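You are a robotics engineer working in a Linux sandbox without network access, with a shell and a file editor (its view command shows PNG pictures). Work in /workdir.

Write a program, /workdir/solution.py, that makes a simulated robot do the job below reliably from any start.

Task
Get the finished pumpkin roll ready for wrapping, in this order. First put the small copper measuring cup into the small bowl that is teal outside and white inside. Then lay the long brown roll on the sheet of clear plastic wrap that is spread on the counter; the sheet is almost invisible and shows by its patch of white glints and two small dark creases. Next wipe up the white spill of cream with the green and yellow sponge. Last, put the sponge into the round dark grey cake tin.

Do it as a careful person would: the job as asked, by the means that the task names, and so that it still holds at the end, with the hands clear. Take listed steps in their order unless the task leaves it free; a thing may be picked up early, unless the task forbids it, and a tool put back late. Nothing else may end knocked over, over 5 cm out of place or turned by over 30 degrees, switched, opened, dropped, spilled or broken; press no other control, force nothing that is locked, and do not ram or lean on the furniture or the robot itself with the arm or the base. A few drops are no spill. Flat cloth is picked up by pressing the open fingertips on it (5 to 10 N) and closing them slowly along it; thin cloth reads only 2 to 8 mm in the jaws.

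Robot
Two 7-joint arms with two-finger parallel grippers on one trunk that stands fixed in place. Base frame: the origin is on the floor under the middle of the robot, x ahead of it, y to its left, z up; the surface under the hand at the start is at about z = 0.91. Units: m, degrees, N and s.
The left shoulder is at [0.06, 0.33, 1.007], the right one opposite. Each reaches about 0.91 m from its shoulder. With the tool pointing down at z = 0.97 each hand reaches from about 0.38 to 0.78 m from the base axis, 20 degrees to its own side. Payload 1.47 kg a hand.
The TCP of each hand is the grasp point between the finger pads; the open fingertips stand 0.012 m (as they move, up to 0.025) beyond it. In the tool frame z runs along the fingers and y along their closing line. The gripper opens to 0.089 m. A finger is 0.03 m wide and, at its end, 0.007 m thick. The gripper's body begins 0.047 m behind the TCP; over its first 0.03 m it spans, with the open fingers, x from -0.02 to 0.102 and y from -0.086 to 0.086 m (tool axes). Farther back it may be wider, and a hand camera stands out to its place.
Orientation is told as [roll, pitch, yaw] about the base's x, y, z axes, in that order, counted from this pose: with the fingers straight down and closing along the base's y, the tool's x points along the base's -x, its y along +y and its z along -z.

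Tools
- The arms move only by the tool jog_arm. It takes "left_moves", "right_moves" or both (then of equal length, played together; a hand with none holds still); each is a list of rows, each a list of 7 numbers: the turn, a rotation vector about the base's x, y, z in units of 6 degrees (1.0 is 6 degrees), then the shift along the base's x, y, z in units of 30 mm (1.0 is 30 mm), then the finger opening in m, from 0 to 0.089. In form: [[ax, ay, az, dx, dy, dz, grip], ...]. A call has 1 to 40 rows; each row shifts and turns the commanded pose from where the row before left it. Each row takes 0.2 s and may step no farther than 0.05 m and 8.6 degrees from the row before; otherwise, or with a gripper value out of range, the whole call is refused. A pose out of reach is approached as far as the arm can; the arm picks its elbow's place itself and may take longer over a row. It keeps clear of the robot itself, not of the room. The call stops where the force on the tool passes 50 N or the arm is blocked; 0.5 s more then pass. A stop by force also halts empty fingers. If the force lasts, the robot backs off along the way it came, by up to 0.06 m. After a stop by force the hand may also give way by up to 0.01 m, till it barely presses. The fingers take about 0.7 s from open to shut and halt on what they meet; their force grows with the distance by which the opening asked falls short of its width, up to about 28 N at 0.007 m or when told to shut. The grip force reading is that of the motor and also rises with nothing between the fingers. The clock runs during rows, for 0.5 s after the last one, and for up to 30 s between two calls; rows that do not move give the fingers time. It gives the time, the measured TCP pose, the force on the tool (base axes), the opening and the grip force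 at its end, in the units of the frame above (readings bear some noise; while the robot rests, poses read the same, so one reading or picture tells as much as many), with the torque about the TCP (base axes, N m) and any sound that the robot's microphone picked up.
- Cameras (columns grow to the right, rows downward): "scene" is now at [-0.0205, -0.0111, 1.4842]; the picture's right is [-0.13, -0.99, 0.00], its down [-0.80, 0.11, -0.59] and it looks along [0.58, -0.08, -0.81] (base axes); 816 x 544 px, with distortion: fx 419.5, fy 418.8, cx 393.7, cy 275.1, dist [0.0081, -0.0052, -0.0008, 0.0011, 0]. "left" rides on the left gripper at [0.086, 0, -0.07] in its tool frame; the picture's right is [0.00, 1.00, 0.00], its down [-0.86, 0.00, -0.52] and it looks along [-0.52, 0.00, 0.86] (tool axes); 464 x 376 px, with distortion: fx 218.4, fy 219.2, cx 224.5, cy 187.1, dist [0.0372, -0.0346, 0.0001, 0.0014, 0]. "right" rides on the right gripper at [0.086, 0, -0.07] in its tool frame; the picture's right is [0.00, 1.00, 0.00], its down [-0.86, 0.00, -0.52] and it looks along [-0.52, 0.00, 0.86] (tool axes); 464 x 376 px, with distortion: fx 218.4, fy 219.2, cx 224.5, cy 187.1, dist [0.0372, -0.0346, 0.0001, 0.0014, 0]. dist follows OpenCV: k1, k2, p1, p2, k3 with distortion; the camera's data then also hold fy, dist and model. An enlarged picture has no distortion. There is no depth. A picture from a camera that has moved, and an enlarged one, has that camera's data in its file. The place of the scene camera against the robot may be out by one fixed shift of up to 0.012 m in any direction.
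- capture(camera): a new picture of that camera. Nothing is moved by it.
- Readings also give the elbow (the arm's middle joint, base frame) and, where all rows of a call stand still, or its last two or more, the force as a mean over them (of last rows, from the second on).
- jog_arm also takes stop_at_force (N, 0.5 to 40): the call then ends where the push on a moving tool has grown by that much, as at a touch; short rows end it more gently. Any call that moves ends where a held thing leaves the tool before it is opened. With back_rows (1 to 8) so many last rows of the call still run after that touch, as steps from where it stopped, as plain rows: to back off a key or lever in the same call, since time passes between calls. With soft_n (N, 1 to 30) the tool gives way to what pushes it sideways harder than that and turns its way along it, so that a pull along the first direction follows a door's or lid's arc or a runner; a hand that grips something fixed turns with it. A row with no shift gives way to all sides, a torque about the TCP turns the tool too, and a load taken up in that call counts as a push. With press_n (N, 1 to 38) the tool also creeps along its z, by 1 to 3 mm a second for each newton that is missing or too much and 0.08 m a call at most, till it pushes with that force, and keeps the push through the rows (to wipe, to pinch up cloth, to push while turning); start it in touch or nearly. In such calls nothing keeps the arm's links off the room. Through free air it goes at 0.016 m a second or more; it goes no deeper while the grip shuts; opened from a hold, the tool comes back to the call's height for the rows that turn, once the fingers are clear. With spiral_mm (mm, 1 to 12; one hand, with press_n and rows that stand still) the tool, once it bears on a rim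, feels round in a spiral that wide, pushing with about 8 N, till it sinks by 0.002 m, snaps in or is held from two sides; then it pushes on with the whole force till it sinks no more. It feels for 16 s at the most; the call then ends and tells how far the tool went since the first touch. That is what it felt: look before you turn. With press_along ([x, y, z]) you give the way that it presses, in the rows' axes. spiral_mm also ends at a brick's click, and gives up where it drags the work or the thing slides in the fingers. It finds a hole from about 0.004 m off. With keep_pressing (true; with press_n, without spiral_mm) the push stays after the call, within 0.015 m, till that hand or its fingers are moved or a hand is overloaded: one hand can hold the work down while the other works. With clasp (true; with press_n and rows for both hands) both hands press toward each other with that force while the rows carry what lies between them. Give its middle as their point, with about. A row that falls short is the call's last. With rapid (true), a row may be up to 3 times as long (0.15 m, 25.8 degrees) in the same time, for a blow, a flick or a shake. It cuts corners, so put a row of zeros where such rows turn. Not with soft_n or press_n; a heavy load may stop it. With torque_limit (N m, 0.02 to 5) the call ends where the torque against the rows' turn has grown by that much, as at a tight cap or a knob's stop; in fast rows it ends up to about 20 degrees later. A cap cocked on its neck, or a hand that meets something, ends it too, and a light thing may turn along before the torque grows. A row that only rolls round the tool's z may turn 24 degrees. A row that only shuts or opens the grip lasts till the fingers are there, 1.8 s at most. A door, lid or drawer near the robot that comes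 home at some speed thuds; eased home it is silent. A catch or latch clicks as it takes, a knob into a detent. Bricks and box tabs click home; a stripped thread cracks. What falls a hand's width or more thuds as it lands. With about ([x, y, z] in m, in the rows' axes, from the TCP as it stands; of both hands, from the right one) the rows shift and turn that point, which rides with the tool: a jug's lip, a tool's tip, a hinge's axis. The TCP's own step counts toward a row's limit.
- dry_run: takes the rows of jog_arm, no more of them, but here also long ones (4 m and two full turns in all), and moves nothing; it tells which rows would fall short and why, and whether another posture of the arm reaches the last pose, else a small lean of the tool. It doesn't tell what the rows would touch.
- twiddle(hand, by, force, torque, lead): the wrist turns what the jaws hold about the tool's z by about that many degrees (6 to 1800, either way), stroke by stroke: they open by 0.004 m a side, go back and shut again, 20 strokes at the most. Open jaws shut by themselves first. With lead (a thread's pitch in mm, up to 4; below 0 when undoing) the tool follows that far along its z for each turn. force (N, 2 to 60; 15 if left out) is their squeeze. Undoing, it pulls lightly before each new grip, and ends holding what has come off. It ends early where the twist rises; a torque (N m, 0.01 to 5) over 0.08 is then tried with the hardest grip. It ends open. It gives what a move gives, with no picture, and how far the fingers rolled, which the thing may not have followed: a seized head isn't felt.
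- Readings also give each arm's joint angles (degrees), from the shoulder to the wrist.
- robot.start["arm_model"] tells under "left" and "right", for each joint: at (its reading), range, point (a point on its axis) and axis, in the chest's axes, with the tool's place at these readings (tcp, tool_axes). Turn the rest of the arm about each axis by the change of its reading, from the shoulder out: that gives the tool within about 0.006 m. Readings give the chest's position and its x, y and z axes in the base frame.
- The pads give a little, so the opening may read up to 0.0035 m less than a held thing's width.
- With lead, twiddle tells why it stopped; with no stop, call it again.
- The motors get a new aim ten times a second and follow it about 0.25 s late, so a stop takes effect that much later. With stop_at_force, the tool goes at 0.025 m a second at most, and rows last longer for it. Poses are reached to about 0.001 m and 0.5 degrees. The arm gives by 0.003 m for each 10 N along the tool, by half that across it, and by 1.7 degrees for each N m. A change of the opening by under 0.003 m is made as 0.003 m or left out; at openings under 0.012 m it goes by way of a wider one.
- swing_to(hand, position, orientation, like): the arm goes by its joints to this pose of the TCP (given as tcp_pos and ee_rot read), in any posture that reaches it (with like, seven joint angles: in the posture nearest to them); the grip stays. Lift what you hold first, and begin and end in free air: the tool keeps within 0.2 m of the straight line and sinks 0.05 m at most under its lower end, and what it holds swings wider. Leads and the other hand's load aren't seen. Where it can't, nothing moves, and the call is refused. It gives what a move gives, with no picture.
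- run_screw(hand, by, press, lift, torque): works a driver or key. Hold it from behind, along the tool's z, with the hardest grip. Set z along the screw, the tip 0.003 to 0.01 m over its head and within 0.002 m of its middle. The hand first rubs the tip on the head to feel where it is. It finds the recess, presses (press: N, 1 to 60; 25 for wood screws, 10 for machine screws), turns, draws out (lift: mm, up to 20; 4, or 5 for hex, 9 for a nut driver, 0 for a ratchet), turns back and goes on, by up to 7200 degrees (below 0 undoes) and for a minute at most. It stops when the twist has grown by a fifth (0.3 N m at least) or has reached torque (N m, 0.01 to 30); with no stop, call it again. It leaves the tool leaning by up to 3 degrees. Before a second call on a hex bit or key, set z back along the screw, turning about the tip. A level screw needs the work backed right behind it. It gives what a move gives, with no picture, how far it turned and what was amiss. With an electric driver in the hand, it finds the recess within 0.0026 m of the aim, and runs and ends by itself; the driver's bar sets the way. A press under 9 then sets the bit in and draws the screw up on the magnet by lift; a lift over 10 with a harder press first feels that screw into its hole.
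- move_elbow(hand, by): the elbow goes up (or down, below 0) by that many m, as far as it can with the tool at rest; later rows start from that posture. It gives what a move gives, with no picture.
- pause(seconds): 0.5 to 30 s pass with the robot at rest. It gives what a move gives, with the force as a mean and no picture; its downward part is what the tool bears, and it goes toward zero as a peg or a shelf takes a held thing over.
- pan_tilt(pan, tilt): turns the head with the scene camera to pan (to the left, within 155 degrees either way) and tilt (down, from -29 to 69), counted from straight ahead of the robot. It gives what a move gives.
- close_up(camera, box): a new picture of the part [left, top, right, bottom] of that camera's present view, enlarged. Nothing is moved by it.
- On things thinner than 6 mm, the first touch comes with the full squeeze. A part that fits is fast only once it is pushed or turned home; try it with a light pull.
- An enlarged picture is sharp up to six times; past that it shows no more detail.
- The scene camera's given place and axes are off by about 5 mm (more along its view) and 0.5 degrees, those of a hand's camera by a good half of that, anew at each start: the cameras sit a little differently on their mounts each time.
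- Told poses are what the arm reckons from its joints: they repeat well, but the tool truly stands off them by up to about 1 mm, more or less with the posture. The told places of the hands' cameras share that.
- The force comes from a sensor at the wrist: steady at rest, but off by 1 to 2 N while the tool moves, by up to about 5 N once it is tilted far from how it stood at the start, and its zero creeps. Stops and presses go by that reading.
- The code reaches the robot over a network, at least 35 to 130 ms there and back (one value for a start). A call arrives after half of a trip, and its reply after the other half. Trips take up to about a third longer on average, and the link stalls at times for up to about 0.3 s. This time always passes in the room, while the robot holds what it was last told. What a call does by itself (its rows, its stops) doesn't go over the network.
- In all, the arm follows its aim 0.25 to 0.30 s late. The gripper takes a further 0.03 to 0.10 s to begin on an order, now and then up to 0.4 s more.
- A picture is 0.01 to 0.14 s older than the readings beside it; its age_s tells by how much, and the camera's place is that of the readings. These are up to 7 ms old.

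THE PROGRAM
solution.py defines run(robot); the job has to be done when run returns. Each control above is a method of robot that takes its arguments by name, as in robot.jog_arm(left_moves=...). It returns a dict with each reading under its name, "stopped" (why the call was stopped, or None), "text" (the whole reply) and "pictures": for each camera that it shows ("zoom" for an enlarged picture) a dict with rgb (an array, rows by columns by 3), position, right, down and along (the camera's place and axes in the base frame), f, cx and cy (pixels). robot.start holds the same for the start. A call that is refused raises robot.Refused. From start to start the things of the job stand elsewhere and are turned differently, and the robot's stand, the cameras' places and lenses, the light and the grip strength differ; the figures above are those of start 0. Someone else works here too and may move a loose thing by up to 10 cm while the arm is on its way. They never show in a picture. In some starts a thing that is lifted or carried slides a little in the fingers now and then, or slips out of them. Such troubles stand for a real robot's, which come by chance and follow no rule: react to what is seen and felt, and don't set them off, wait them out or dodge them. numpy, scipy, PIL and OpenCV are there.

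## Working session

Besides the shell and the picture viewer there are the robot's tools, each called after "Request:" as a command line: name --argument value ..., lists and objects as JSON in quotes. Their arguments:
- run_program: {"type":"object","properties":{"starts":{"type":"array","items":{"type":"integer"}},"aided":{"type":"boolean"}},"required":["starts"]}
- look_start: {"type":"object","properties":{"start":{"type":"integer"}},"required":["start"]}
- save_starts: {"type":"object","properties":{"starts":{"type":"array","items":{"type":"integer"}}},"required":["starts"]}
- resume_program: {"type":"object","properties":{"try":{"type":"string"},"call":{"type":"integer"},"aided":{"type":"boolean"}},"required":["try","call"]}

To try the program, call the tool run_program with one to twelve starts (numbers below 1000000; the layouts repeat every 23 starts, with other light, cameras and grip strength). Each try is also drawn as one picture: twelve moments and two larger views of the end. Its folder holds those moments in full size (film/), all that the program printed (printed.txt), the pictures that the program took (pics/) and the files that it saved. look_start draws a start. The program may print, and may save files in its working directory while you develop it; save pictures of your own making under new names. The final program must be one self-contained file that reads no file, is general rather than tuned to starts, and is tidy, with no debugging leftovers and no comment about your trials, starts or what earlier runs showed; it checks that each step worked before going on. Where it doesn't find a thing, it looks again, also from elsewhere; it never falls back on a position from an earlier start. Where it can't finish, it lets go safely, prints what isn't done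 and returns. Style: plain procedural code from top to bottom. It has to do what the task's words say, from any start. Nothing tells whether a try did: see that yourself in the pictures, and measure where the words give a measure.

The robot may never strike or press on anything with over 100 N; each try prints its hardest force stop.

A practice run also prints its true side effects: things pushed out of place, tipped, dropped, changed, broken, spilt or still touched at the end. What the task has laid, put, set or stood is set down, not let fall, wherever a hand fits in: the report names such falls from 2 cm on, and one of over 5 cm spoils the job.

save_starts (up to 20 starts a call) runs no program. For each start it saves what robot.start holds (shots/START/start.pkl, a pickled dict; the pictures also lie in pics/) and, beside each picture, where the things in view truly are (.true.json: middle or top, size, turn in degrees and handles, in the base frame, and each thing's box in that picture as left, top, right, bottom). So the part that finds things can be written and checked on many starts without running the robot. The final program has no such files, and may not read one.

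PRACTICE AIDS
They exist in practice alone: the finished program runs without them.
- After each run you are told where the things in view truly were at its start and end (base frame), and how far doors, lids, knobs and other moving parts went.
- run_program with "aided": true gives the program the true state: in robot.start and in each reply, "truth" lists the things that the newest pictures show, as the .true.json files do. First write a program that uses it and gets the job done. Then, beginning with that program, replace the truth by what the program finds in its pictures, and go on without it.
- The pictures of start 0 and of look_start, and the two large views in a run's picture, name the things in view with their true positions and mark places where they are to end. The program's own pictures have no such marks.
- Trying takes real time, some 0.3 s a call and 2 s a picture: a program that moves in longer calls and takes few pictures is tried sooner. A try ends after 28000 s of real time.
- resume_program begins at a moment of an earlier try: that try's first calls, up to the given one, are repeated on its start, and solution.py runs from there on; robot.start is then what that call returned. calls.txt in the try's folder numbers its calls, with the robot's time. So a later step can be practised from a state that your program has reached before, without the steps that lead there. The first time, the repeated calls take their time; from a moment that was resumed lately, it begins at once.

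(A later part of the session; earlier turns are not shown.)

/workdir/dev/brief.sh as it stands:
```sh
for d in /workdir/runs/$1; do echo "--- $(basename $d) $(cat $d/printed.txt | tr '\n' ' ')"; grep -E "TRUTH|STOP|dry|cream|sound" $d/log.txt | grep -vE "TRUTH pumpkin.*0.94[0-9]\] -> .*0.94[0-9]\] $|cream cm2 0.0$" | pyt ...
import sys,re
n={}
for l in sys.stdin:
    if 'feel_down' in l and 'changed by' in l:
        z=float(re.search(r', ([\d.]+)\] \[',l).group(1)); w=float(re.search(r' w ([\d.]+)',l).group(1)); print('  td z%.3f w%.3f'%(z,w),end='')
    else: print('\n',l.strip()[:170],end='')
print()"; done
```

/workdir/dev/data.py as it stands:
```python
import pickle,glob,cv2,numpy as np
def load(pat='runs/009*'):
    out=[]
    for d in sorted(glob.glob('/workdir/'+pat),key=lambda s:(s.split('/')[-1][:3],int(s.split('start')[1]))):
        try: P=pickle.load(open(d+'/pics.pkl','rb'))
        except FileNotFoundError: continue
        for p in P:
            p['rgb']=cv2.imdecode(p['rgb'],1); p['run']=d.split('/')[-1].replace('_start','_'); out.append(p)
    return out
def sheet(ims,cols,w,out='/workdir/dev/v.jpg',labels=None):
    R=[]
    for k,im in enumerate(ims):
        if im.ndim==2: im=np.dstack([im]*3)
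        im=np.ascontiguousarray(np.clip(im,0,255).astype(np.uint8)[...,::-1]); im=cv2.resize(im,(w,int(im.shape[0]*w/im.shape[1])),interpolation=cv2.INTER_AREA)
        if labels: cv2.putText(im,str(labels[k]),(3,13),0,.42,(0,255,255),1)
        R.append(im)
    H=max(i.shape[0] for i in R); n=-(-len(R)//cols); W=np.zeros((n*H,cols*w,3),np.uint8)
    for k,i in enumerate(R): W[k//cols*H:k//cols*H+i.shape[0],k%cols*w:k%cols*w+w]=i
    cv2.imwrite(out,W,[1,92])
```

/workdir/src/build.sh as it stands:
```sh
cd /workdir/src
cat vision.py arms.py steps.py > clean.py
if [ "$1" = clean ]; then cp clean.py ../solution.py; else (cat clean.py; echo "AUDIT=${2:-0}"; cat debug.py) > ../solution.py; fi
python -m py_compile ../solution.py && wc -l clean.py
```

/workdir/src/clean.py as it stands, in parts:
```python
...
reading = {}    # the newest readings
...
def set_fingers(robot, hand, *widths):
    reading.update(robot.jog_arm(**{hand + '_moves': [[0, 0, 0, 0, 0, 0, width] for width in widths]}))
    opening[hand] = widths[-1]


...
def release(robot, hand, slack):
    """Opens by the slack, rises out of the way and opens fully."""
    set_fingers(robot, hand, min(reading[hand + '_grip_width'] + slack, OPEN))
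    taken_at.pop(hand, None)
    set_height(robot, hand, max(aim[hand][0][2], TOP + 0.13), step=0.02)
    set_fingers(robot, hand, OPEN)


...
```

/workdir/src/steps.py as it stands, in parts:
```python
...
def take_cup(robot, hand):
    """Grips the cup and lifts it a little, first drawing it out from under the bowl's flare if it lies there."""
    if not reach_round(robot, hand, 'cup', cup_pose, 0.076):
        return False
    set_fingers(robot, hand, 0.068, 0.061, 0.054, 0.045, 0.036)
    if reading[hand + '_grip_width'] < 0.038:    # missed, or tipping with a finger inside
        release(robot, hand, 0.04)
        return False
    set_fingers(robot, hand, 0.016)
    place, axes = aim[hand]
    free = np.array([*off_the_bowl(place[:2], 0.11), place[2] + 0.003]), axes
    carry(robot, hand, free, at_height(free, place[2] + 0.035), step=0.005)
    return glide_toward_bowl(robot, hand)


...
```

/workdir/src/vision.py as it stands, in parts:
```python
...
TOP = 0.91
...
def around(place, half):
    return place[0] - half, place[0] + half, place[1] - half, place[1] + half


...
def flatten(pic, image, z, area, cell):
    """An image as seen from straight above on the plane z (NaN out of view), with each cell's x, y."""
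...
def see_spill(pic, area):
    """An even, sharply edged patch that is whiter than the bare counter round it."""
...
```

```bash
cd /workdir; cat src/exp_cone.py; ls runs | tail -8; grep -hE "set_fingers|TRUTH|carry" runs/019*/log.txt | cut -c1-170 | head -40
```

```text
def _tr(k): return [t for n,t in _T.items() if k in n][0]
def _run(robot):
    reading.update(robot.start); hand='right'
    for h in SHOULDER: aim[h],opening[h]=measured(h),OPEN
    known['bowl']={'xy':np.array([.69,-.156])}; known['cup']={'xy':np.array([.615,-.43])}
    for name,lean,dz in VAR:
        def pf(robot,hand,cup):
            g=cup_pose(robot,hand,cup); return pose(g[0][:2],CUP_RIM+dz,bearing(g[1][:,0]),lean)
        try: ok=reach_round(robot,hand,'cup',pf,.076)
        except RuntimeError as e: print(e); break
        t=_tr('copper'); print(name,lean,dz,'tilt',t['tilt'],'err',np.round((known['cup']['xy']-t['centre'][:2]+.009*heading(t['yaw']))*1e3),ok,end=' ')
        if not ok: print(); continue
        if name=='floor':
            set_fingers(robot,hand,.064); z=feel_down(robot,hand,TOP+.01,2.0); print('z',z,end=' ')
        set_fingers(robot,hand,*([.068] if name!='floor' else []),.061,.054,.045,.016); W=lambda:print(reading[hand+'_grip_width'],end=' ')
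        W(); print('Fz',reading[hand+'_wrist_force'][2],end=' '); p=aim[hand]
        if carry(robot,hand,at_height(p,p[0][2]+.02),step=.005): W()
        if carry(robot,hand,at_height(p,TOP+.075)): W()
        for k in range(2):
            if carry(robot,hand,(np.array([.45,-.4,TOP+.075]),p[1]),at_height(p,TOP+.075),step=.03): W()
        if holds(robot,hand): print('down at',feel_down(robot,hand,TOP+.02,2.0),end=' '); release(robot,hand,.02)
        else: print('LOST',end=' ')
        print()
VAR=[('a',15,.003),('b',0,.003),('floor',0,-.002),('high',0,.015),('floor',0,-.002),('b',0,.003),('a',15,.003),('high',0,.015),('low',15,-.003),('low',8,-.005)]
023_start101
023_start102
023_start103
023_start126
024_start103
024_start105
024_start107
024_start126
14 50.3 run/_run/set_fingers r [0.62, -0.437, 0.948] [0, 15, 170] F [1.3, -1.2, 4.0] w 0.0484 23.8  
15 51.9 _run/carry r [0.619, -0.437, 0.963] [0, 15, 170] F [0.3, -0.7, -0.9] w 0.0425 27.0  
16 52.7 _run/carry r [0.62, -0.437, 0.985] [0, 15, 170] F [0.2, 0.1, -0.5] w 0.0425 26.7  
17 55.9 _run/carry r [0.62, -0.437, 0.985] [0, 15, 170] F [0.1, 0.1, -0.4] w 0.0425 26.9  
18 59.1 _run/carry r [0.62, -0.437, 0.986] [0, 15, 170] F [0.0, -0.1, -0.6] w 0.0425 26.3  
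20 63.1 _run/release/set_fingers r [0.62, -0.437, 0.959] [0, 15, 170] F [0.0, 0.1, 0.0] w 0.062 0.0  
22 66.0 _run/release/set_fingers r [0.62, -0.437, 1.041] [0, 15, 170] F [0.0, 0.0, -0.2] w 0.0887 0.1  
39 84.2 run/_run/set_fingers r [0.619, -0.436, 0.945] [0, 0, 169] F [-0.5, 0.1, 2.6] w 0.048 26.5  
40 85.8 _run/carry r [0.619, -0.436, 0.964] [0, 0, 169] F [-0.3, 0.0, -0.5] w 0.0415 27.6  
41 86.6 _run/carry r [0.618, -0.436, 0.986] [0, 0, 169] F [0.2, 0.2, -0.4] w 0.0415 26.9  
42 89.6 _run/carry r [0.619, -0.436, 0.986] [0, 0, 169] F [-0.3, 0.4, -0.4] w 0.0415 27.4  
43 92.7 _run/carry r [0.619, -0.436, 0.987] [0, 0, 169] F [-0.2, 0.2, -0.3] w 0.0415 27.8  
45 96.6 _run/release/set_fingers r [0.619, -0.436, 0.956] [0, 0, 169] F [-0.1, 0.1, 0.0] w 0.0608 0.0  
47 99.5 _run/release/set_fingers r [0.619, -0.436, 1.04] [0, 0, 169] F [0.1, 0.1, -0.2] w 0.0887 0.0  
64 116.7 run/_run/set_fingers r [0.621, -0.434, 0.939] [0, 0, 169] F [-0.4, 0.0, 0.3] w 0.0639 0.0  
66 120.1 run/_run/set_fingers r [0.621, -0.436, 0.933] [0, 0, 169] F [-0.8, -2.4, 3.4] w 0.0542 25.1  
67 121.8 _run/carry r [0.622, -0.434, 0.953] [0, 0, 169] F [0.1, 0.8, 2.2] w 0.0437 24.0  
68 123.4 _run/carry r [0.622, -0.434, 0.985] [0, 0, 169] F [-0.2, 0.1, -0.3] w 0.0425 27.3  
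69 126.4 _run/carry r [0.621, -0.434, 0.984] [0, 0, 169] F [-0.2, -0.1, -0.3] w 0.0415 25.0  
70 129.4 _run/carry r [0.621, -0.434, 0.985] [0, 0, 169] F [-0.2, 0.2, -0.6] w 0.0415 24.8  
   TRUTH copper measuring cup [0.61, -0.429, 0.925] -> [0.615, -0.43, 0.925] 180
72 133.3 _run/release/set_fingers r [0.621, -0.434, 0.957] [0, 0, 169] F [0.1, -0.1, 0.0] w 0.0617 0.0  
74 135.9 _run/release/set_fingers r [0.621, -0.434, 1.04] [0, 0, 169] F [-0.3, 0.2, -0.1] w 0.0887 0.0  
92 154.0 run/_run/set_fingers r [0.626, -0.435, 0.957] [0, 0, 170] F [-0.7, 0.1, 2.9] w 0.0415 27.9  
93 155.8 _run/carry r [0.626, -0.436, 0.976] [0, 0, 169] F [-0.3, -0.2, -0.4] w 0.0415 28.3  
94 156.6 _run/carry r [0.626, -0.435, 0.985] [0, 0, 169] F [-0.1, -0.2, -0.6] w 0.0415 28.2  
   TRUTH copper measuring cup [0.615, -0.429, 0.953] -> [0.506, -0.409, 0.925] 180
95 158.5 _run/carry r [0.463, -0.403, 0.985] [0, 0, 170] F [0.1, 0.2, -0.2] w 0.0164 0.0 STOP stopped in row 6 (right hand): the held thing left the tool; the commanded p
96 159.5 release/set_fingers r [0.463, -0.403, 0.985] [0, 0, 170] F [-0.3, 0.3, 0.2] w 0.0264 0.1  
98 162.2 release/set_fingers r [0.462, -0.403, 1.04] [0, 0, 170] F [-0.3, 0.2, 0.1] w 0.0887 0.1  
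117 180.3 run/_run/set_fingers r [0.516, -0.413, 0.939] [0, 0, 169] F [0.1, 0.0, 0.0] w 0.0639 0.0  
119 183.7 run/_run/set_fingers r [0.516, -0.414, 0.933] [0, 0, 169] F [0.9, -1.0, 3.0] w 0.0561 27.4  
120 185.3 _run/carry r [0.516, -0.413, 0.952] [0, 0, 169] F [-0.3, -0.3, -0.3] w 0.0561 28.5  
121 186.3 _run/carry r [0.516, -0.413, 0.985] [0, 0, 169] F [-0.5, -0.1, -0.5] w 0.0561 27.5  
122 188.2 _run/carry r [0.516, -0.414, 0.985] [0, 0, 169] F [-0.2, -0.2, -0.4] w 0.0561 27.6  
123 190.0 _run/carry r [0.516, -0.414, 0.985] [0, 0, 169] F [-0.1, 0.1, -0.3] w 0.0561 27.7  
   TRUTH copper measuring cup [0.505, -0.406, 0.93] -> [0.509, -0.408, 0.926] 180
125 195.6 _run/release/set_fingers r [0.516, -0.413, 0.933] [0, 0, 169] F [0.3, 0.2, 0.2] w 0.0756 0.0  
127 198.4 _run/release/set_fingers r [0.516, -0.413, 1.039] [0, 0, 169] F [0.0, -0.3, 0.0] w 0.0887 0.1  
144 217.4 run/_run/set_fingers r [0.521, -0.415, 0.948] [0, 0, 170] F [-0.5, -0.5, 8.5] w 0.0459 27.7  
```

```bash
cd /workdir/src && python - <<'E'
t=open('steps.py').read()
t=t.replace('''    set_fingers(robot, hand, 0.068, 0.061, 0.054, 0.045, 0.036)
    if reading[hand + '_grip_width'] < 0.038:    # missed, or tipping with a finger inside
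        release(robot, hand, 0.04)
        return False
    set_fingers(robot, hand, 0.016)
''','''    set_fingers(robot, hand, 0.068, 0.061, 0.054, 0.045, 0.034, 0.034)
    if reading[hand + '_grip_width'] < 0.039:    # missed, or tipping with a finger inside
        release(robot, hand, 0.04)
        return False
''')
open('steps.py','w').write(t)
E
sh build.sh dev; sed -n '/^def take_cup/,/^def take_roll/p' steps.py
```

```text
867 clean.py
def take_cup(robot, hand):
    """Grips the cup and lifts it a little, first drawing it out from under the bowl's flare if it lies there."""
    if not reach_round(robot, hand, 'cup', cup_pose, 0.076):
        return False
    set_fingers(robot, hand, 0.068, 0.061, 0.054, 0.045, 0.034, 0.034)
    if reading[hand + '_grip_width'] < 0.039:    # missed, or tipping with a finger inside
        release(robot, hand, 0.04)
        return False
    place, axes = aim[hand]
    free = np.array([*off_the_bowl(place[:2], 0.11), place[2] + 0.003]), axes
    carry(robot, hand, free, at_height(free, place[2] + 0.035), step=0.005)
    return glide_toward_bowl(robot, hand)


def take_roll(robot, hand):
```

Request:
run_program --starts '[127,128,129,130,131,132,133,134,135,136,137,149]'

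```text
start 127: the program ran to its end; ended at 172 s after 126 calls; force stops 0; side effects: none; picture: runs/025_start127/film.png
truly, at the start (base frame, m): copper measuring cup middle [0.405, -0.532, 0.925], turned 21.0 degrees; cereal bowl middle [0.68, -0.27, 0.944], turned -90.0 degrees; pumpkin roll middle [0.38, -0.161, 0.946]; plastic wrap sheet middle [0.425, -0.396, 0.91], its own corners [[0.245, -0.245, 0.91], [0.312, -0.495, 0.91], [0.605, -0.545, 0.91], [0.536, -0.327, 0.91]], 96% lying open; sponge middle [0.445, 0.083, 0.926]; cake tin middle [0.433, 0.357, 0.947], turned 116.0 degrees; tap lever middle [0.545, -0.093, 0.967], turned to 0.0 degrees (shut 0.0, open 55.0)
truly, at the end (base frame, m): copper measuring cup middle [0.686, -0.261, 0.933], turned 34.0 degrees; cereal bowl middle [0.68, -0.27, 0.944], turned -90.0 degrees; pumpkin roll middle [0.427, -0.399, 0.945]; plastic wrap sheet middle [0.425, -0.396, 0.91], its own corners [[0.245, -0.245, 0.91], [0.312, -0.495, 0.91], [0.605, -0.545, 0.91], [0.536, -0.327, 0.91]], 96% lying open; sponge middle [0.431, 0.358, 0.93]; cake tin middle [0.433, 0.357, 0.947], turned 116.0 degrees
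truly, parts that move: tap lever turns from 0 (shut) to 55 (open) degrees: 0 at the start, 0 to 0 on the way, 0 at the end
All four steps are done.

start 128: the program ran to its end; ended at 168 s after 125 calls; force stops 0; side effects: none; picture: runs/025_start128/film.png
truly, at the start (base frame, m): copper measuring cup middle [0.534, -0.395, 0.925], turned -178.0 degrees; cereal bowl middle [0.68, -0.17, 0.944], turned -90.0 degrees; pumpkin roll middle [0.38, -0.061, 0.946]; plastic wrap sheet middle [0.425, -0.296, 0.91], its own corners [[0.245, -0.145, 0.91], [0.312, -0.395, 0.91], [0.605, -0.445, 0.91], [0.536, -0.227, 0.91]], 96% lying open; sponge middle [0.249, 0.318, 0.926]; cake tin middle [0.47, 0.27, 0.947], turned -90.0 degrees; tap lever middle [0.545, 0.007, 0.967], turned to 0.0 degrees (shut 0.0, open 55.0)
truly, at the end (base frame, m): copper measuring cup middle [0.671, -0.173, 0.933], turned -158.0 degrees; cereal bowl middle [0.68, -0.17, 0.944], turned -90.0 degrees; pumpkin roll middle [0.435, -0.29, 0.946]; plastic wrap sheet middle [0.425, -0.296, 0.91], its own corners [[0.245, -0.145, 0.91], [0.312, -0.395, 0.91], [0.605, -0.445, 0.91], [0.536, -0.227, 0.91]], 96% lying open; sponge middle [0.464, 0.266, 0.93]; cake tin middle [0.47, 0.27, 0.947], turned -90.0 degrees
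truly, parts that move: tap lever turns from 0 (shut) to 55 (open) degrees: 0 at the start, 0 to 0 on the way, 0 at the end
All four steps are done.

start 129: the program ran to its end; ended at 167 s after 129 calls; force stops 0; side effects: none; picture: runs/025_start129/film.png
truly, at the start (base frame, m): copper measuring cup middle [0.56, -0.474, 0.925], turned 125.0 degrees; cereal bowl middle [0.686, -0.216, 0.944], turned -177.0 degrees; pumpkin roll middle [0.38, -0.161, 0.946]; plastic wrap sheet middle [0.425, -0.396, 0.91], its own corners [[0.245, -0.245, 0.91], [0.312, -0.495, 0.91], [0.605, -0.545, 0.91], [0.536, -0.327, 0.91]], 96% lying open; sponge middle [0.3, 0.1, 0.926]; cake tin middle [0.343, 0.266, 0.947], turned 178.0 degrees; tap lever middle [0.545, -0.093, 0.967], turned to 0.0 degrees (shut 0.0, open 55.0)
truly, at the end (base frame, m): copper measuring cup middle [0.679, -0.211, 0.933], turned 164.0 degrees; cereal bowl middle [0.686, -0.216, 0.944], turned -177.0 degrees; pumpkin roll middle [0.431, -0.403, 0.946]; plastic wrap sheet middle [0.425, -0.396, 0.91], its own corners [[0.245, -0.245, 0.91], [0.312, -0.495, 0.91], [0.605, -0.545, 0.91], [0.536, -0.327, 0.91]], 96% lying open; sponge middle [0.335, 0.266, 0.93]; cake tin middle [0.343, 0.266, 0.947], turned 178.0 degrees
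truly, parts that move: tap lever turns from 0 (shut) to 55 (open) degrees: 0 at the start, 0 to 0 on the way, 0 at the end
All four steps are done.

start 130: the program ran to its end; ended at 186 s after 145 calls; force stops 0; side effects: none; picture: runs/025_start130/film.png
truly, at the start (base frame, m): copper measuring cup middle [0.391, -0.361, 0.925], turned 155.0 degrees; cereal bowl middle [0.68, -0.115, 0.944], turned -95.0 degrees; pumpkin roll middle [0.38, -0.161, 0.946]; plastic wrap sheet middle [0.425, -0.396, 0.91], its own corners [[0.245, -0.245, 0.91], [0.312, -0.495, 0.91], [0.605, -0.545, 0.91], [0.536, -0.327, 0.91]], 96% lying open; sponge middle [0.281, 0.195, 0.926]; cake tin middle [0.479, 0.306, 0.947], turned 86.0 degrees; tap lever middle [0.545, -0.093, 0.967], turned to 0.0 degrees (shut 0.0, open 55.0)
truly, at the end (base frame, m): copper measuring cup middle [0.675, -0.118, 0.933], turned 173.0 degrees; cereal bowl middle [0.68, -0.115, 0.944], turned -95.0 degrees; pumpkin roll middle [0.422, -0.396, 0.945]; plastic wrap sheet middle [0.425, -0.396, 0.91], its own corners [[0.245, -0.245, 0.91], [0.312, -0.495, 0.91], [0.605, -0.545, 0.91], [0.536, -0.327, 0.91]], 96% lying open; sponge middle [0.476, 0.304, 0.93]; cake tin middle [0.479, 0.306, 0.947], turned 86.0 degrees
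truly, parts that move: tap lever turns from 0 (shut) to 55 (open) degrees: 0 at the start, 0 to 0 on the way, 0 at the end
All four steps are done.

start 131: the program ran to its end; ended at 172 s after 124 calls; force stops 0; side effects: none; picture: runs/025_start131/film.png
truly, at the start (base frame, m): copper measuring cup middle [0.338, -0.417, 0.925], turned -64.0 degrees; cereal bowl middle [0.68, -0.17, 0.944], turned -90.0 degrees; pumpkin roll middle [0.38, -0.061, 0.946]; plastic wrap sheet middle [0.425, -0.296, 0.91], its own corners [[0.245, -0.145, 0.91], [0.312, -0.395, 0.91], [0.605, -0.445, 0.91], [0.536, -0.227, 0.91]], 96% lying open; sponge middle [0.261, 0.229, 0.926]; cake tin middle [0.493, 0.336, 0.947], turned 112.0 degrees; tap lever middle [0.545, 0.007, 0.967], turned to 0.0 degrees (shut 0.0, open 55.0)
truly, at the end (base frame, m): copper measuring cup middle [0.691, -0.173, 0.933], turned -19.0 degrees; cereal bowl middle [0.68, -0.17, 0.944], turned -90.0 degrees; pumpkin roll middle [0.418, -0.3, 0.945]; plastic wrap sheet middle [0.425, -0.296, 0.91], its own corners [[0.245, -0.145, 0.91], [0.312, -0.395, 0.91], [0.605, -0.445, 0.91], [0.536, -0.227, 0.91]], 96% lying open; sponge middle [0.488, 0.335, 0.93]; cake tin middle [0.493, 0.336, 0.947], turned 112.0 degrees
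truly, parts that move: tap lever turns from 0 (shut) to 55 (open) degrees: 0 at the start, 0 to 0 on the way, 0 at the end
All four steps are done.

start 132: the program ran to its end; ended at 181 s after 121 calls; force stops 0; side effects: none; picture: runs/025_start132/film.png
truly, at the start (base frame, m): copper measuring cup middle [0.368, -0.864, 0.925], turned 141.0 degrees; cereal bowl middle [0.667, -0.542, 0.944], turned -99.0 degrees; pumpkin roll middle [0.38, -0.561, 0.946]; plastic wrap sheet middle [0.425, -0.796, 0.91], its own corners [[0.245, -0.645, 0.91], [0.312, -0.895, 0.91], [0.605, -0.945, 0.91], [0.536, -0.727, 0.91]], 96% lying open; sponge middle [0.241, -0.133, 0.926]; cake tin middle [0.497, -0.22, 0.947], turned 167.0 degrees
truly, at the end (base frame, m): copper measuring cup middle [0.657, -0.541, 0.933], turned -177.0 degrees; cereal bowl middle [0.667, -0.542, 0.944], turned -99.0 degrees; pumpkin roll middle [0.419, -0.803, 0.946]; plastic wrap sheet middle [0.425, -0.796, 0.91], its own corners [[0.245, -0.645, 0.91], [0.312, -0.895, 0.91], [0.605, -0.945, 0.91], [0.536, -0.727, 0.91]], 96% lying open; sponge middle [0.486, -0.221, 0.93]; cake tin middle [0.497, -0.22, 0.947], turned 167.0 degrees; tap lever middle [0.545, -0.493, 0.967], turned to 0.0 degrees (shut 0.0, open 55.0)
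truly, parts that move: tap lever turns from 0 (shut) to 55 (open) degrees: 0 at the start, 0 to 0 on the way, 0 at the end
All four steps are done.

start 133: the program ran to its end; ended at 179 s after 126 calls; force stops 0; side effects: none; picture: runs/025_start133/film.png
truly, at the start (base frame, m): copper measuring cup middle [0.402, -0.451, 0.925], turned -179.0 degrees; cereal bowl middle [0.667, -0.089, 0.944], turned 22.0 degrees; pumpkin roll middle [0.38, -0.111, 0.946]; plastic wrap sheet middle [0.425, -0.346, 0.91], its own corners [[0.245, -0.195, 0.91], [0.312, -0.445, 0.91], [0.605, -0.495, 0.91], [0.536, -0.277, 0.91]], 96% lying open; sponge middle [0.247, 0.297, 0.926]; cake tin middle [0.475, 0.331, 0.947], turned -83.0 degrees; tap lever middle [0.545, -0.043, 0.967], turned to 0.0 degrees (shut 0.0, open 55.0)
truly, at the end (base frame, m): copper measuring cup middle [0.662, -0.093, 0.933], turned -136.0 degrees; cereal bowl middle [0.667, -0.089, 0.944], turned 22.0 degrees; pumpkin roll middle [0.426, -0.352, 0.946]; plastic wrap sheet middle [0.425, -0.346, 0.91], its own corners [[0.245, -0.195, 0.91], [0.312, -0.445, 0.91], [0.605, -0.495, 0.91], [0.536, -0.277, 0.91]], 96% lying open; sponge middle [0.471, 0.329, 0.93]; cake tin middle [0.475, 0.331, 0.947], turned -83.0 degrees
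truly, parts that move: tap lever turns from 0 (shut) to 55 (open) degrees: 0 at the start, 0 to 0 on the way, 0 at the end
All four steps are done.

start 134: the program ran to its end; ended at 180 s after 124 calls; force stops 0; side effects: none; picture: runs/025_start134/film.png
truly, at the start (base frame, m): copper measuring cup middle [0.467, -0.529, 0.925], turned -117.0 degrees; cereal bowl middle [0.68, -0.27, 0.944], turned -90.0 degrees; pumpkin roll middle [0.38, -0.161, 0.946]; plastic wrap sheet middle [0.425, -0.396, 0.91], its own corners [[0.245, -0.245, 0.91], [0.312, -0.495, 0.91], [0.605, -0.545, 0.91], [0.536, -0.327, 0.91]], 96% lying open; sponge middle [0.242, 0.147, 0.926]; cake tin middle [0.505, 0.215, 0.947], turned -163.0 degrees; tap lever middle [0.545, -0.093, 0.967], turned to 0.0 degrees (shut 0.0, open 55.0)
truly, at the end (base frame, m): copper measuring cup middle [0.69, -0.271, 0.933], turned -22.0 degrees; cereal bowl middle [0.68, -0.27, 0.944], turned -90.0 degrees; pumpkin roll middle [0.429, -0.391, 0.945]; plastic wrap sheet middle [0.425, -0.396, 0.91], its own corners [[0.245, -0.245, 0.91], [0.312, -0.495, 0.91], [0.605, -0.545, 0.91], [0.536, -0.327, 0.91]], 96% lying open; sponge middle [0.501, 0.217, 0.93]; cake tin middle [0.505, 0.215, 0.947], turned -163.0 degrees
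truly, parts that move: tap lever turns from 0 (shut) to 55 (open) degrees: 0 at the start, 0 to 0 on the way, 0 at the end
All four steps are done.

start 135: the program ran to its end; ended at 165 s after 122 calls; force stops 0; side effects: none; picture: runs/025_start135/film.png
truly, at the start (base frame, m): copper measuring cup middle [0.465, -0.529, 0.925], turned 100.0 degrees; cereal bowl middle [0.68, -0.27, 0.944], turned -90.0 degrees; pumpkin roll middle [0.38, -0.161, 0.946]; plastic wrap sheet middle [0.425, -0.396, 0.91], its own corners [[0.245, -0.245, 0.91], [0.312, -0.495, 0.91], [0.605, -0.545, 0.91], [0.536, -0.327, 0.91]], 96% lying open; sponge middle [0.278, 0.224, 0.926]; cake tin middle [0.424, 0.41, 0.947], turned -2.0 degrees; tap lever middle [0.545, -0.093, 0.967], turned to 0.0 degrees (shut 0.0, open 55.0)
truly, at the end (base frame, m): copper measuring cup middle [0.672, -0.263, 0.933], turned 161.0 degrees; cereal bowl middle [0.68, -0.27, 0.944], turned -90.0 degrees; pumpkin roll middle [0.434, -0.398, 0.946]; plastic wrap sheet middle [0.425, -0.396, 0.91], its own corners [[0.245, -0.245, 0.91], [0.312, -0.495, 0.91], [0.605, -0.545, 0.91], [0.536, -0.327, 0.91]], 96% lying open; sponge middle [0.419, 0.412, 0.93]; cake tin middle [0.424, 0.41, 0.947], turned -2.0 degrees
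truly, parts that move: tap lever turns from 0 (shut) to 55 (open) degrees: 0 at the start, 0 to 0 on the way, 0 at the end
All four steps are done.

start 136: the program ran to its end; ended at 169 s after 124 calls; force stops 0; side effects: none; picture: runs/025_start136/film.png
truly, at the start (base frame, m): copper measuring cup middle [0.545, -0.304, 0.925], turned -82.0 degrees; cereal bowl middle [0.68, -0.17, 0.944], turned -90.0 degrees; pumpkin roll middle [0.38, -0.061, 0.946]; plastic wrap sheet middle [0.425, -0.296, 0.91], its own corners [[0.245, -0.145, 0.91], [0.312, -0.395, 0.91], [0.605, -0.445, 0.91], [0.536, -0.227, 0.91]], 96% lying open; sponge middle [0.463, 0.171, 0.926]; cake tin middle [0.464, 0.469, 0.947], turned -51.0 degrees; tap lever middle [0.545, 0.007, 0.967], turned to 0.0 degrees (shut 0.0, open 55.0)
truly, at the end (base frame, m): copper measuring cup middle [0.69, -0.173, 0.933], turned -20.0 degrees; cereal bowl middle [0.68, -0.17, 0.944], turned -90.0 degrees; pumpkin roll middle [0.427, -0.301, 0.946]; plastic wrap sheet middle [0.425, -0.296, 0.91], its own corners [[0.245, -0.145, 0.91], [0.312, -0.395, 0.91], [0.605, -0.445, 0.91], [0.536, -0.227, 0.91]], 96% lying open; sponge middle [0.46, 0.469, 0.93]; cake tin middle [0.464, 0.469, 0.947], turned -51.0 degrees
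truly, parts that move: tap lever turns from 0 (shut) to 55 (open) degrees: 0 at the start, 0 to 0 on the way, 0 at the end
All four steps are done.

start 137: the program ran to its end; ended at 165 s after 123 calls; force stops 0; side effects: none; picture: runs/025_start137/film.png
truly, at the start (base frame, m): copper measuring cup middle [0.499, -0.422, 0.925], turned 149.0 degrees; cereal bowl middle [0.68, -0.17, 0.944], turned -90.0 degrees; pumpkin roll middle [0.38, -0.061, 0.946]; plastic wrap sheet middle [0.425, -0.296, 0.91], its own corners [[0.245, -0.145, 0.91], [0.312, -0.395, 0.91], [0.605, -0.445, 0.91], [0.536, -0.227, 0.91]], 96% lying open; sponge middle [0.256, 0.383, 0.926]; cake tin middle [0.5, 0.343, 0.947], turned 75.0 degrees; tap lever middle [0.545, 0.007, 0.967], turned to 0.0 degrees (shut 0.0, open 55.0)
truly, at the end (base frame, m): copper measuring cup middle [0.676, -0.171, 0.933], turned 169.0 degrees; cereal bowl middle [0.68, -0.17, 0.944], turned -90.0 degrees; pumpkin roll middle [0.43, -0.303, 0.946]; plastic wrap sheet middle [0.425, -0.296, 0.91], its own corners [[0.245, -0.145, 0.91], [0.312, -0.395, 0.91], [0.605, -0.445, 0.91], [0.536, -0.227, 0.91]], 96% lying open; sponge middle [0.496, 0.345, 0.93]; cake tin middle [0.5, 0.343, 0.947], turned 75.0 degrees
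truly, parts that move: tap lever turns from 0 (shut) to 55 (open) degrees: 0 at the start, 0 to 0 on the way, 0 at the end
All four steps are done.

start 149: the program ran to its end; ended at 160 s after 122 calls; force stops 0; side effects: none; picture: runs/025_start149/film.png
truly, at the start (base frame, m): copper measuring cup middle [0.485, -0.498, 0.925], turned 42.0 degrees; cereal bowl middle [0.704, -0.42, 0.944], turned 13.0 degrees; pumpkin roll middle [0.38, -0.161, 0.946]; plastic wrap sheet middle [0.425, -0.396, 0.91], its own corners [[0.245, -0.245, 0.91], [0.312, -0.495, 0.91], [0.605, -0.545, 0.91], [0.536, -0.327, 0.91]], 96% lying open; sponge middle [0.297, 0.192, 0.926]; cake tin middle [0.508, 0.198, 0.947], turned 105.0 degrees; tap lever middle [0.545, -0.093, 0.967], turned to 0.0 degrees (shut 0.0, open 55.0)
truly, at the end (base frame, m): copper measuring cup middle [0.712, -0.415, 0.933], turned 26.0 degrees; cereal bowl middle [0.704, -0.42, 0.944], turned 13.0 degrees; pumpkin roll middle [0.429, -0.401, 0.946]; plastic wrap sheet middle [0.425, -0.396, 0.91], its own corners [[0.245, -0.245, 0.91], [0.312, -0.495, 0.91], [0.605, -0.545, 0.91], [0.536, -0.327, 0.91]], 96% lying open; sponge middle [0.501, 0.201, 0.93]; cake tin middle [0.508, 0.198, 0.947], turned 105.0 degrees
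truly, parts that move: tap lever turns from 0 (shut) to 55 (open) degrees: 0 at the start, 0 to 0 on the way, 0 at the end
All four steps are done.
```

```bash
cd /workdir/dev && sh brief.sh '025*' | cut -c1-230; cat ends.py; grep -E "take_cup/set|release/set|glide|STOP" ../runs/025_start130/log.txt | cut -c1-170 | head -14
```

```text
--- 025_start127 All four steps are done. 
  td z0.954 w0.056  td z0.960 w0.089  td z0.955 w0.089  td z0.963 w0.056  td z0.948 w0.048  td z0.954 w0.048
--- 025_start128 All four steps are done. 
  td z0.952 w0.056  td z0.964 w0.056  td z0.949 w0.049  td z0.953 w0.049
--- 025_start129 All four steps are done. 
  td z0.953 w0.055  td z0.955 w0.089  td z0.951 w0.089  td z0.963 w0.056  td z0.947 w0.049  td z0.956 w0.049
--- 025_start130 All four steps are done. 

 23 30.7 glide_toward_bowl/carry r [0.425, -0.345, 0.979] [0, 15, 174] F [0.0, 0.0, -0.3] w 0.0344 0.1 STOP stopped in row 2 (right hand): the held thing left the tool; th  td z0.953 w0.054  td z0.958 w0.089  td z0.962 w0.056  td 
--- 025_start131 All four steps are done. 
  td z0.952 w0.056  td z0.956 w0.089  td z0.962 w0.056  td z0.948 w0.048  td z0.953 w0.048
--- 025_start132 All four steps are done. 
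  td z0.953 w0.056  td z0.964 w0.055  td z0.949 w0.045  td z0.954 w0.045
--- 025_start133 All four steps are done. 
  td z0.953 w0.056  td z0.958 w0.089  td z0.950 w0.089  td z0.963 w0.055  td z0.949 w0.048  td z0.954 w0.048
--- 025_start134 All four steps are done. 
  td z0.952 w0.056  td z0.955 w0.089  td z0.964 w0.056  td z0.948 w0.049  td z0.953 w0.049
--- 025_start135 All four steps are done. 
  td z0.953 w0.055  td z0.963 w0.055  td z0.949 w0.048  td z0.954 w0.048
--- 025_start136 All four steps are done. 
  td z0.952 w0.056  td z0.957 w0.089  td z0.962 w0.056  td z0.949 w0.050  td z0.953 w0.050
--- 025_start137 All four steps are done. 
  td z0.952 w0.054  td z0.962 w0.056
 94 dry first_in_reach left hand would fall short: row 1, 2 (row 1: the arm would meet the robot's body; short by 0.042 m and 22.0 de  td z0.949 w0.050  td z0.953 w0.050
--- 025_start149 All four steps are done. 
  td z0.952 w0.056  td z0.964 w0.057  td z0.948 w0.050  td z0.953 w0.050
import sys,glob,cv2,numpy as np
from data import sheet
ims=[];lab=[]
for d in sorted(glob.glob('/workdir/runs/'+sys.argv[1]),key=lambda s:(s.split('/')[-1][:3],int(s.split('start')[1]))):
    f=sorted(glob.glob(d+'/film/*.png'))[-1]
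    ims.append(cv2.imread(f)[...,::-1]); lab.append(d.split('/')[-1])
print(ims[0].shape)
sheet(ims,3,620,labels=lab)
21 26.9 put_in/take_cup/set_fingers r [0.404, -0.364, 0.944] [0, 15, 174] F [-0.4, -0.1, -0.1] w 0.054 26.8  
23 30.7 glide_toward_bowl/carry r [0.425, -0.345, 0.979] [0, 15, 174] F [0.0, 0.0, -0.3] w 0.0344 0.1 STOP stopped in row 2 (right hand): the held thing left the tool; th
24 31.7 release/set_fingers r [0.425, -0.345, 0.979] [0, 15, 174] F [-0.1, 0.1, -0.5] w 0.0445 0.1  
25 33.0 release/set_height r [0.425, -0.345, 1.04] [0, 15, 174] F [0.0, 0.2, -0.4] w 0.0445 0.1  
26 34.2 release/set_fingers r [0.425, -0.345, 1.039] [0, 15, 174] F [-0.2, 0.1, 0.0] w 0.0884 0.1  
42 50.7 put_in/take_cup/set_fingers r [0.433, -0.352, 0.944] [0, 15, 154] F [0.1, -0.1, -0.2] w 0.0536 27.3  
44 57.0 glide_toward_bowl/carry r [0.498, -0.29, 0.979] [0, 15, 154] F [-0.3, -0.1, -0.1] w 0.0536 27.4  
52 68.5 feel_down/set_height r [0.685, -0.112, 0.953] [0, 20, -161] F [0.0, 0.0, 0.4] w 0.0536 27.1 STOP stopped in row 27 (right hand): the force on the tool changed by 
53 69.5 set_down_in/release/set_fingers r [0.685, -0.112, 0.952] [0, 20, -161] F [-0.4, -0.1, -0.1] w 0.0625 0.0  
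54 71.1 release/set_height r [0.684, -0.112, 1.04] [0, 20, -161] F [-0.4, -0.1, -0.5] w 0.0625 0.1  
55 72.3 set_down_in/release/set_fingers r [0.685, -0.112, 1.04] [0, 20, -161] F [0.0, 0.0, -0.4] w 0.0887 0.1  
77 89.0 feel_down/set_height r [0.381, -0.158, 0.958] [0, 10, -174] F [0.1, -1.1, 1.5] w 0.0887 0.4 STOP stopped in row 15 (right hand): the force on the tool changed by 
85 106.8 feel_down/set_height r [0.422, -0.398, 0.962] [0, 10, -174] F [-0.2, 0.6, -2.3] w 0.0556 6.2 STOP stopped in row 17 (right hand): the force on the tool changed b
86 108.4 lay_roll_on_wrap/release/set_fingers r [0.422, -0.398, 0.962] [0, 10, -174] F [-0.4, -0.2, -0.2] w 0.0884 0.1  
```

```bash
cd /workdir/dev && python ends.py '025*'
```

```text
(400, 640, 3)
```

View /workdir/dev/v.jpg

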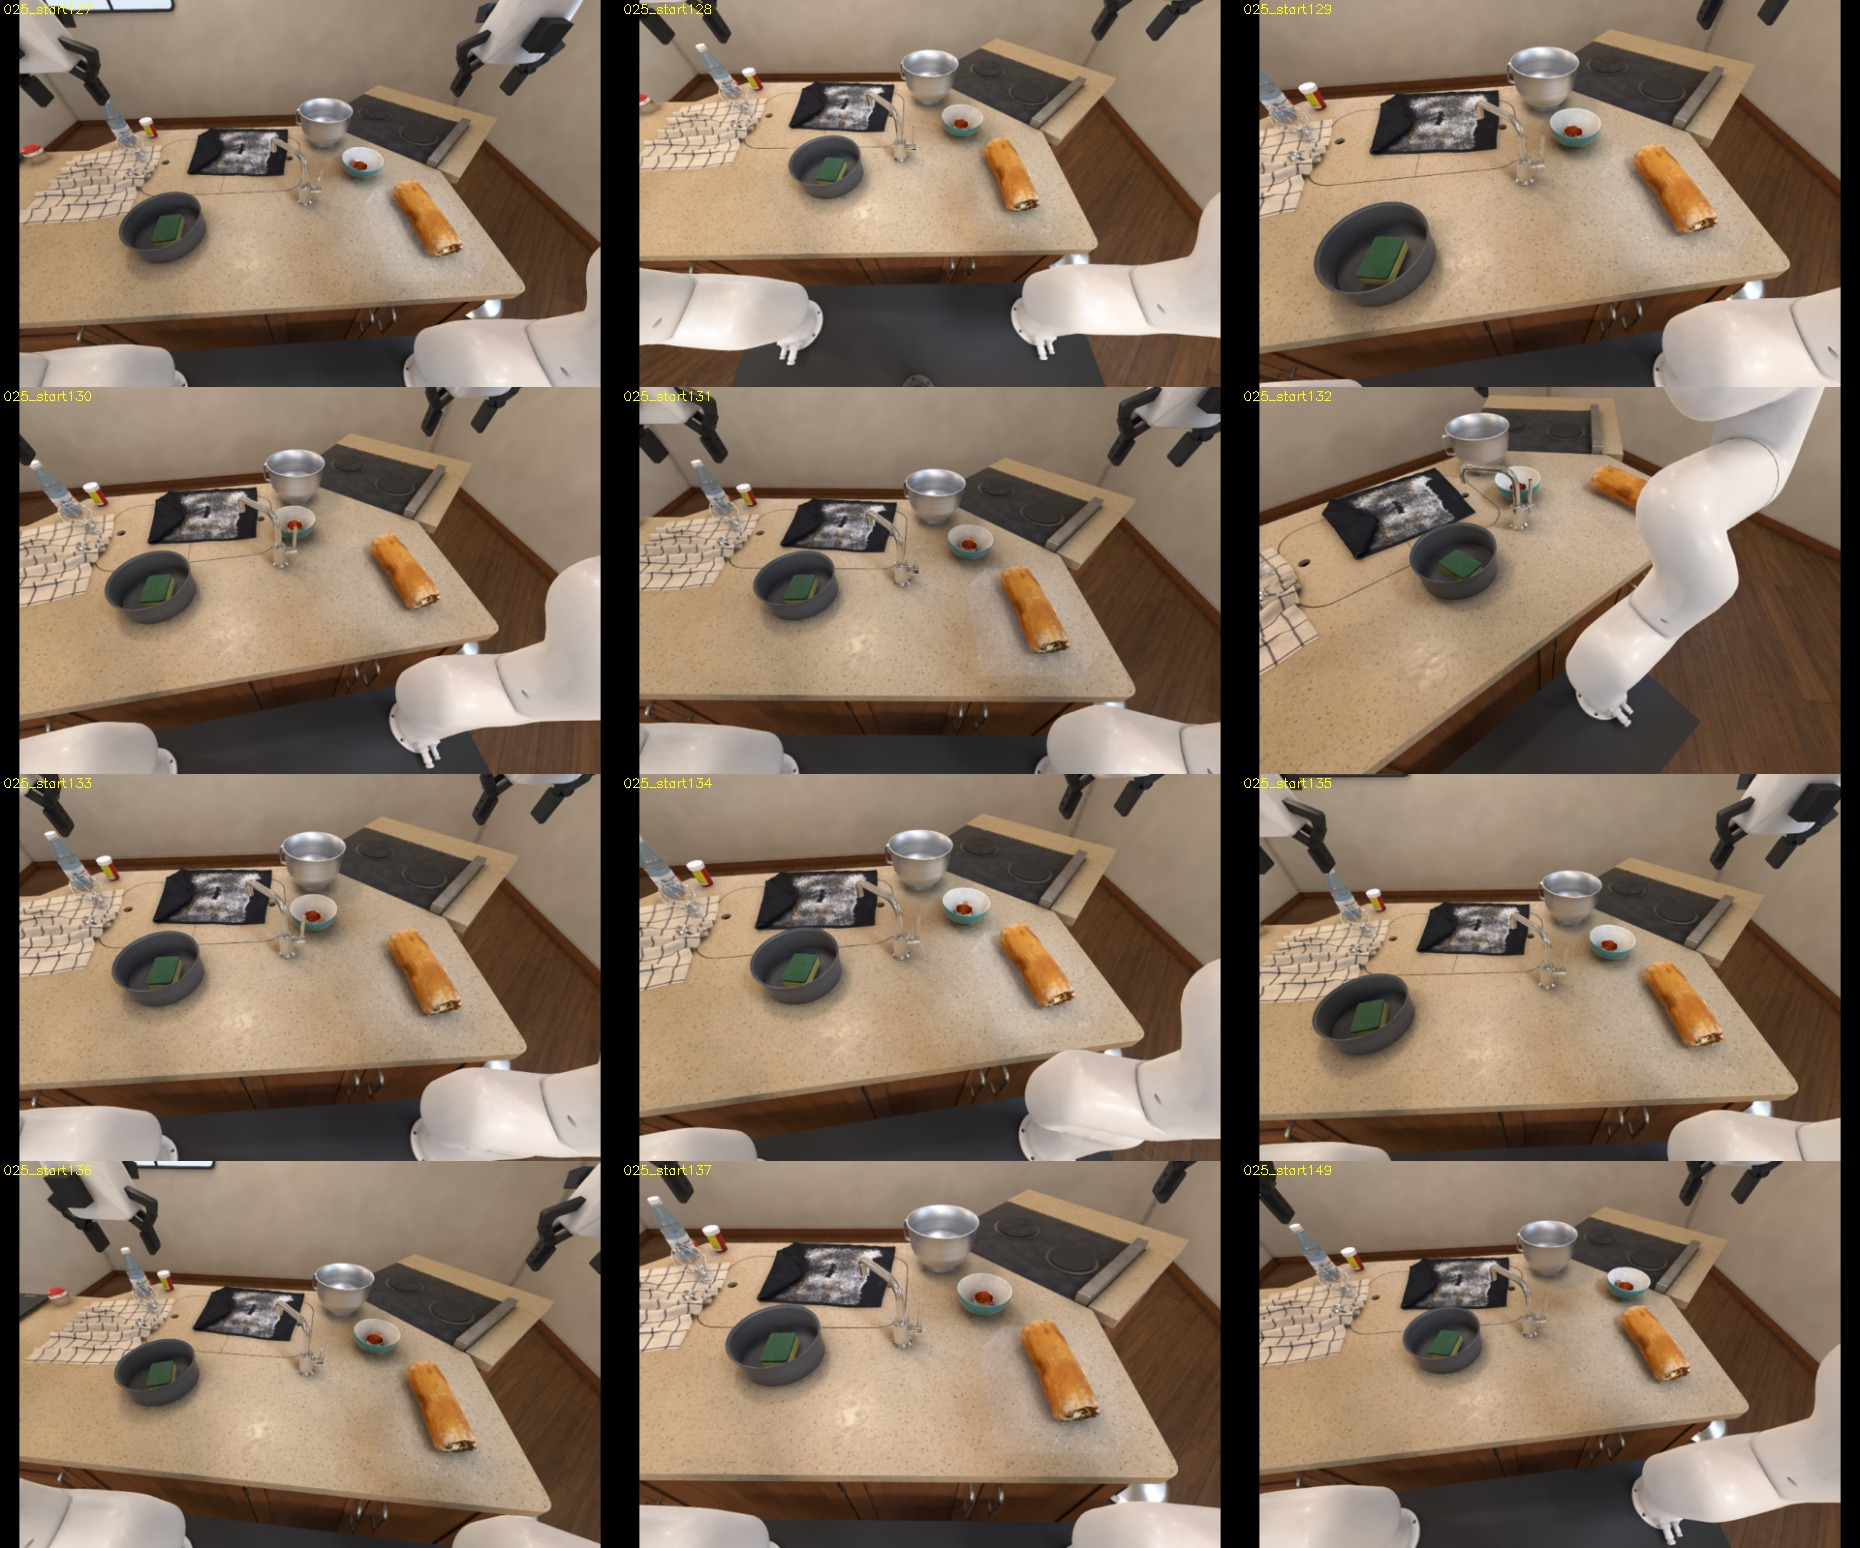

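View /workdir/runs/025_start130/film.png

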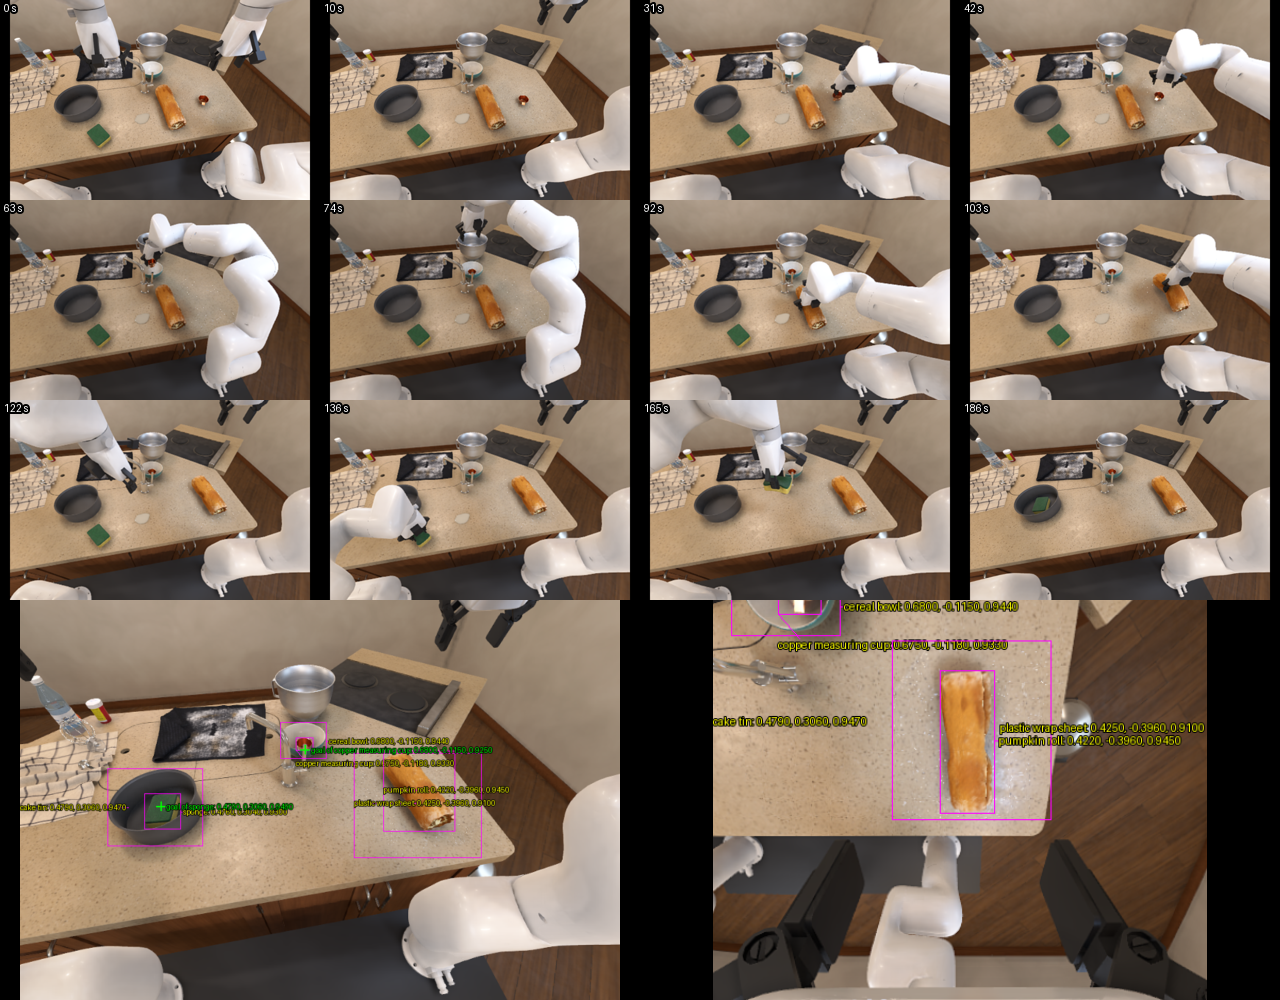

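```bash
cd /workdir/dev && python - <<'E'
import sys; sys.path.insert(0,'/workdir/src')
from data import *
from vision import *
import re
A=[];B=[];L=[]
for s in (131,132,136,137,130,134):
    P=load(f'runs/025_start{s}')
    pre=[p for p in P if p['tag']=='find' and any(w[0]=='spill' for w in p.get('want',[]))][-1]
    sp=see_spill(pre,[w[1] for w in pre['want'] if w[0]=='spill'][0])
    post=[p for p in P if p['zoom']][-1]
    for p,out in((pre,A),(post,B)):
        out.append(np.nan_to_num(flatten(p,p['rgb'].astype(np.float32),TOP,around(sp['xy'],.1),.0008)[0])[::-1,::-1])
    L.append(s)
sheet(A+B,6,240,labels=L+L)
E
```

```text
(no output)
```

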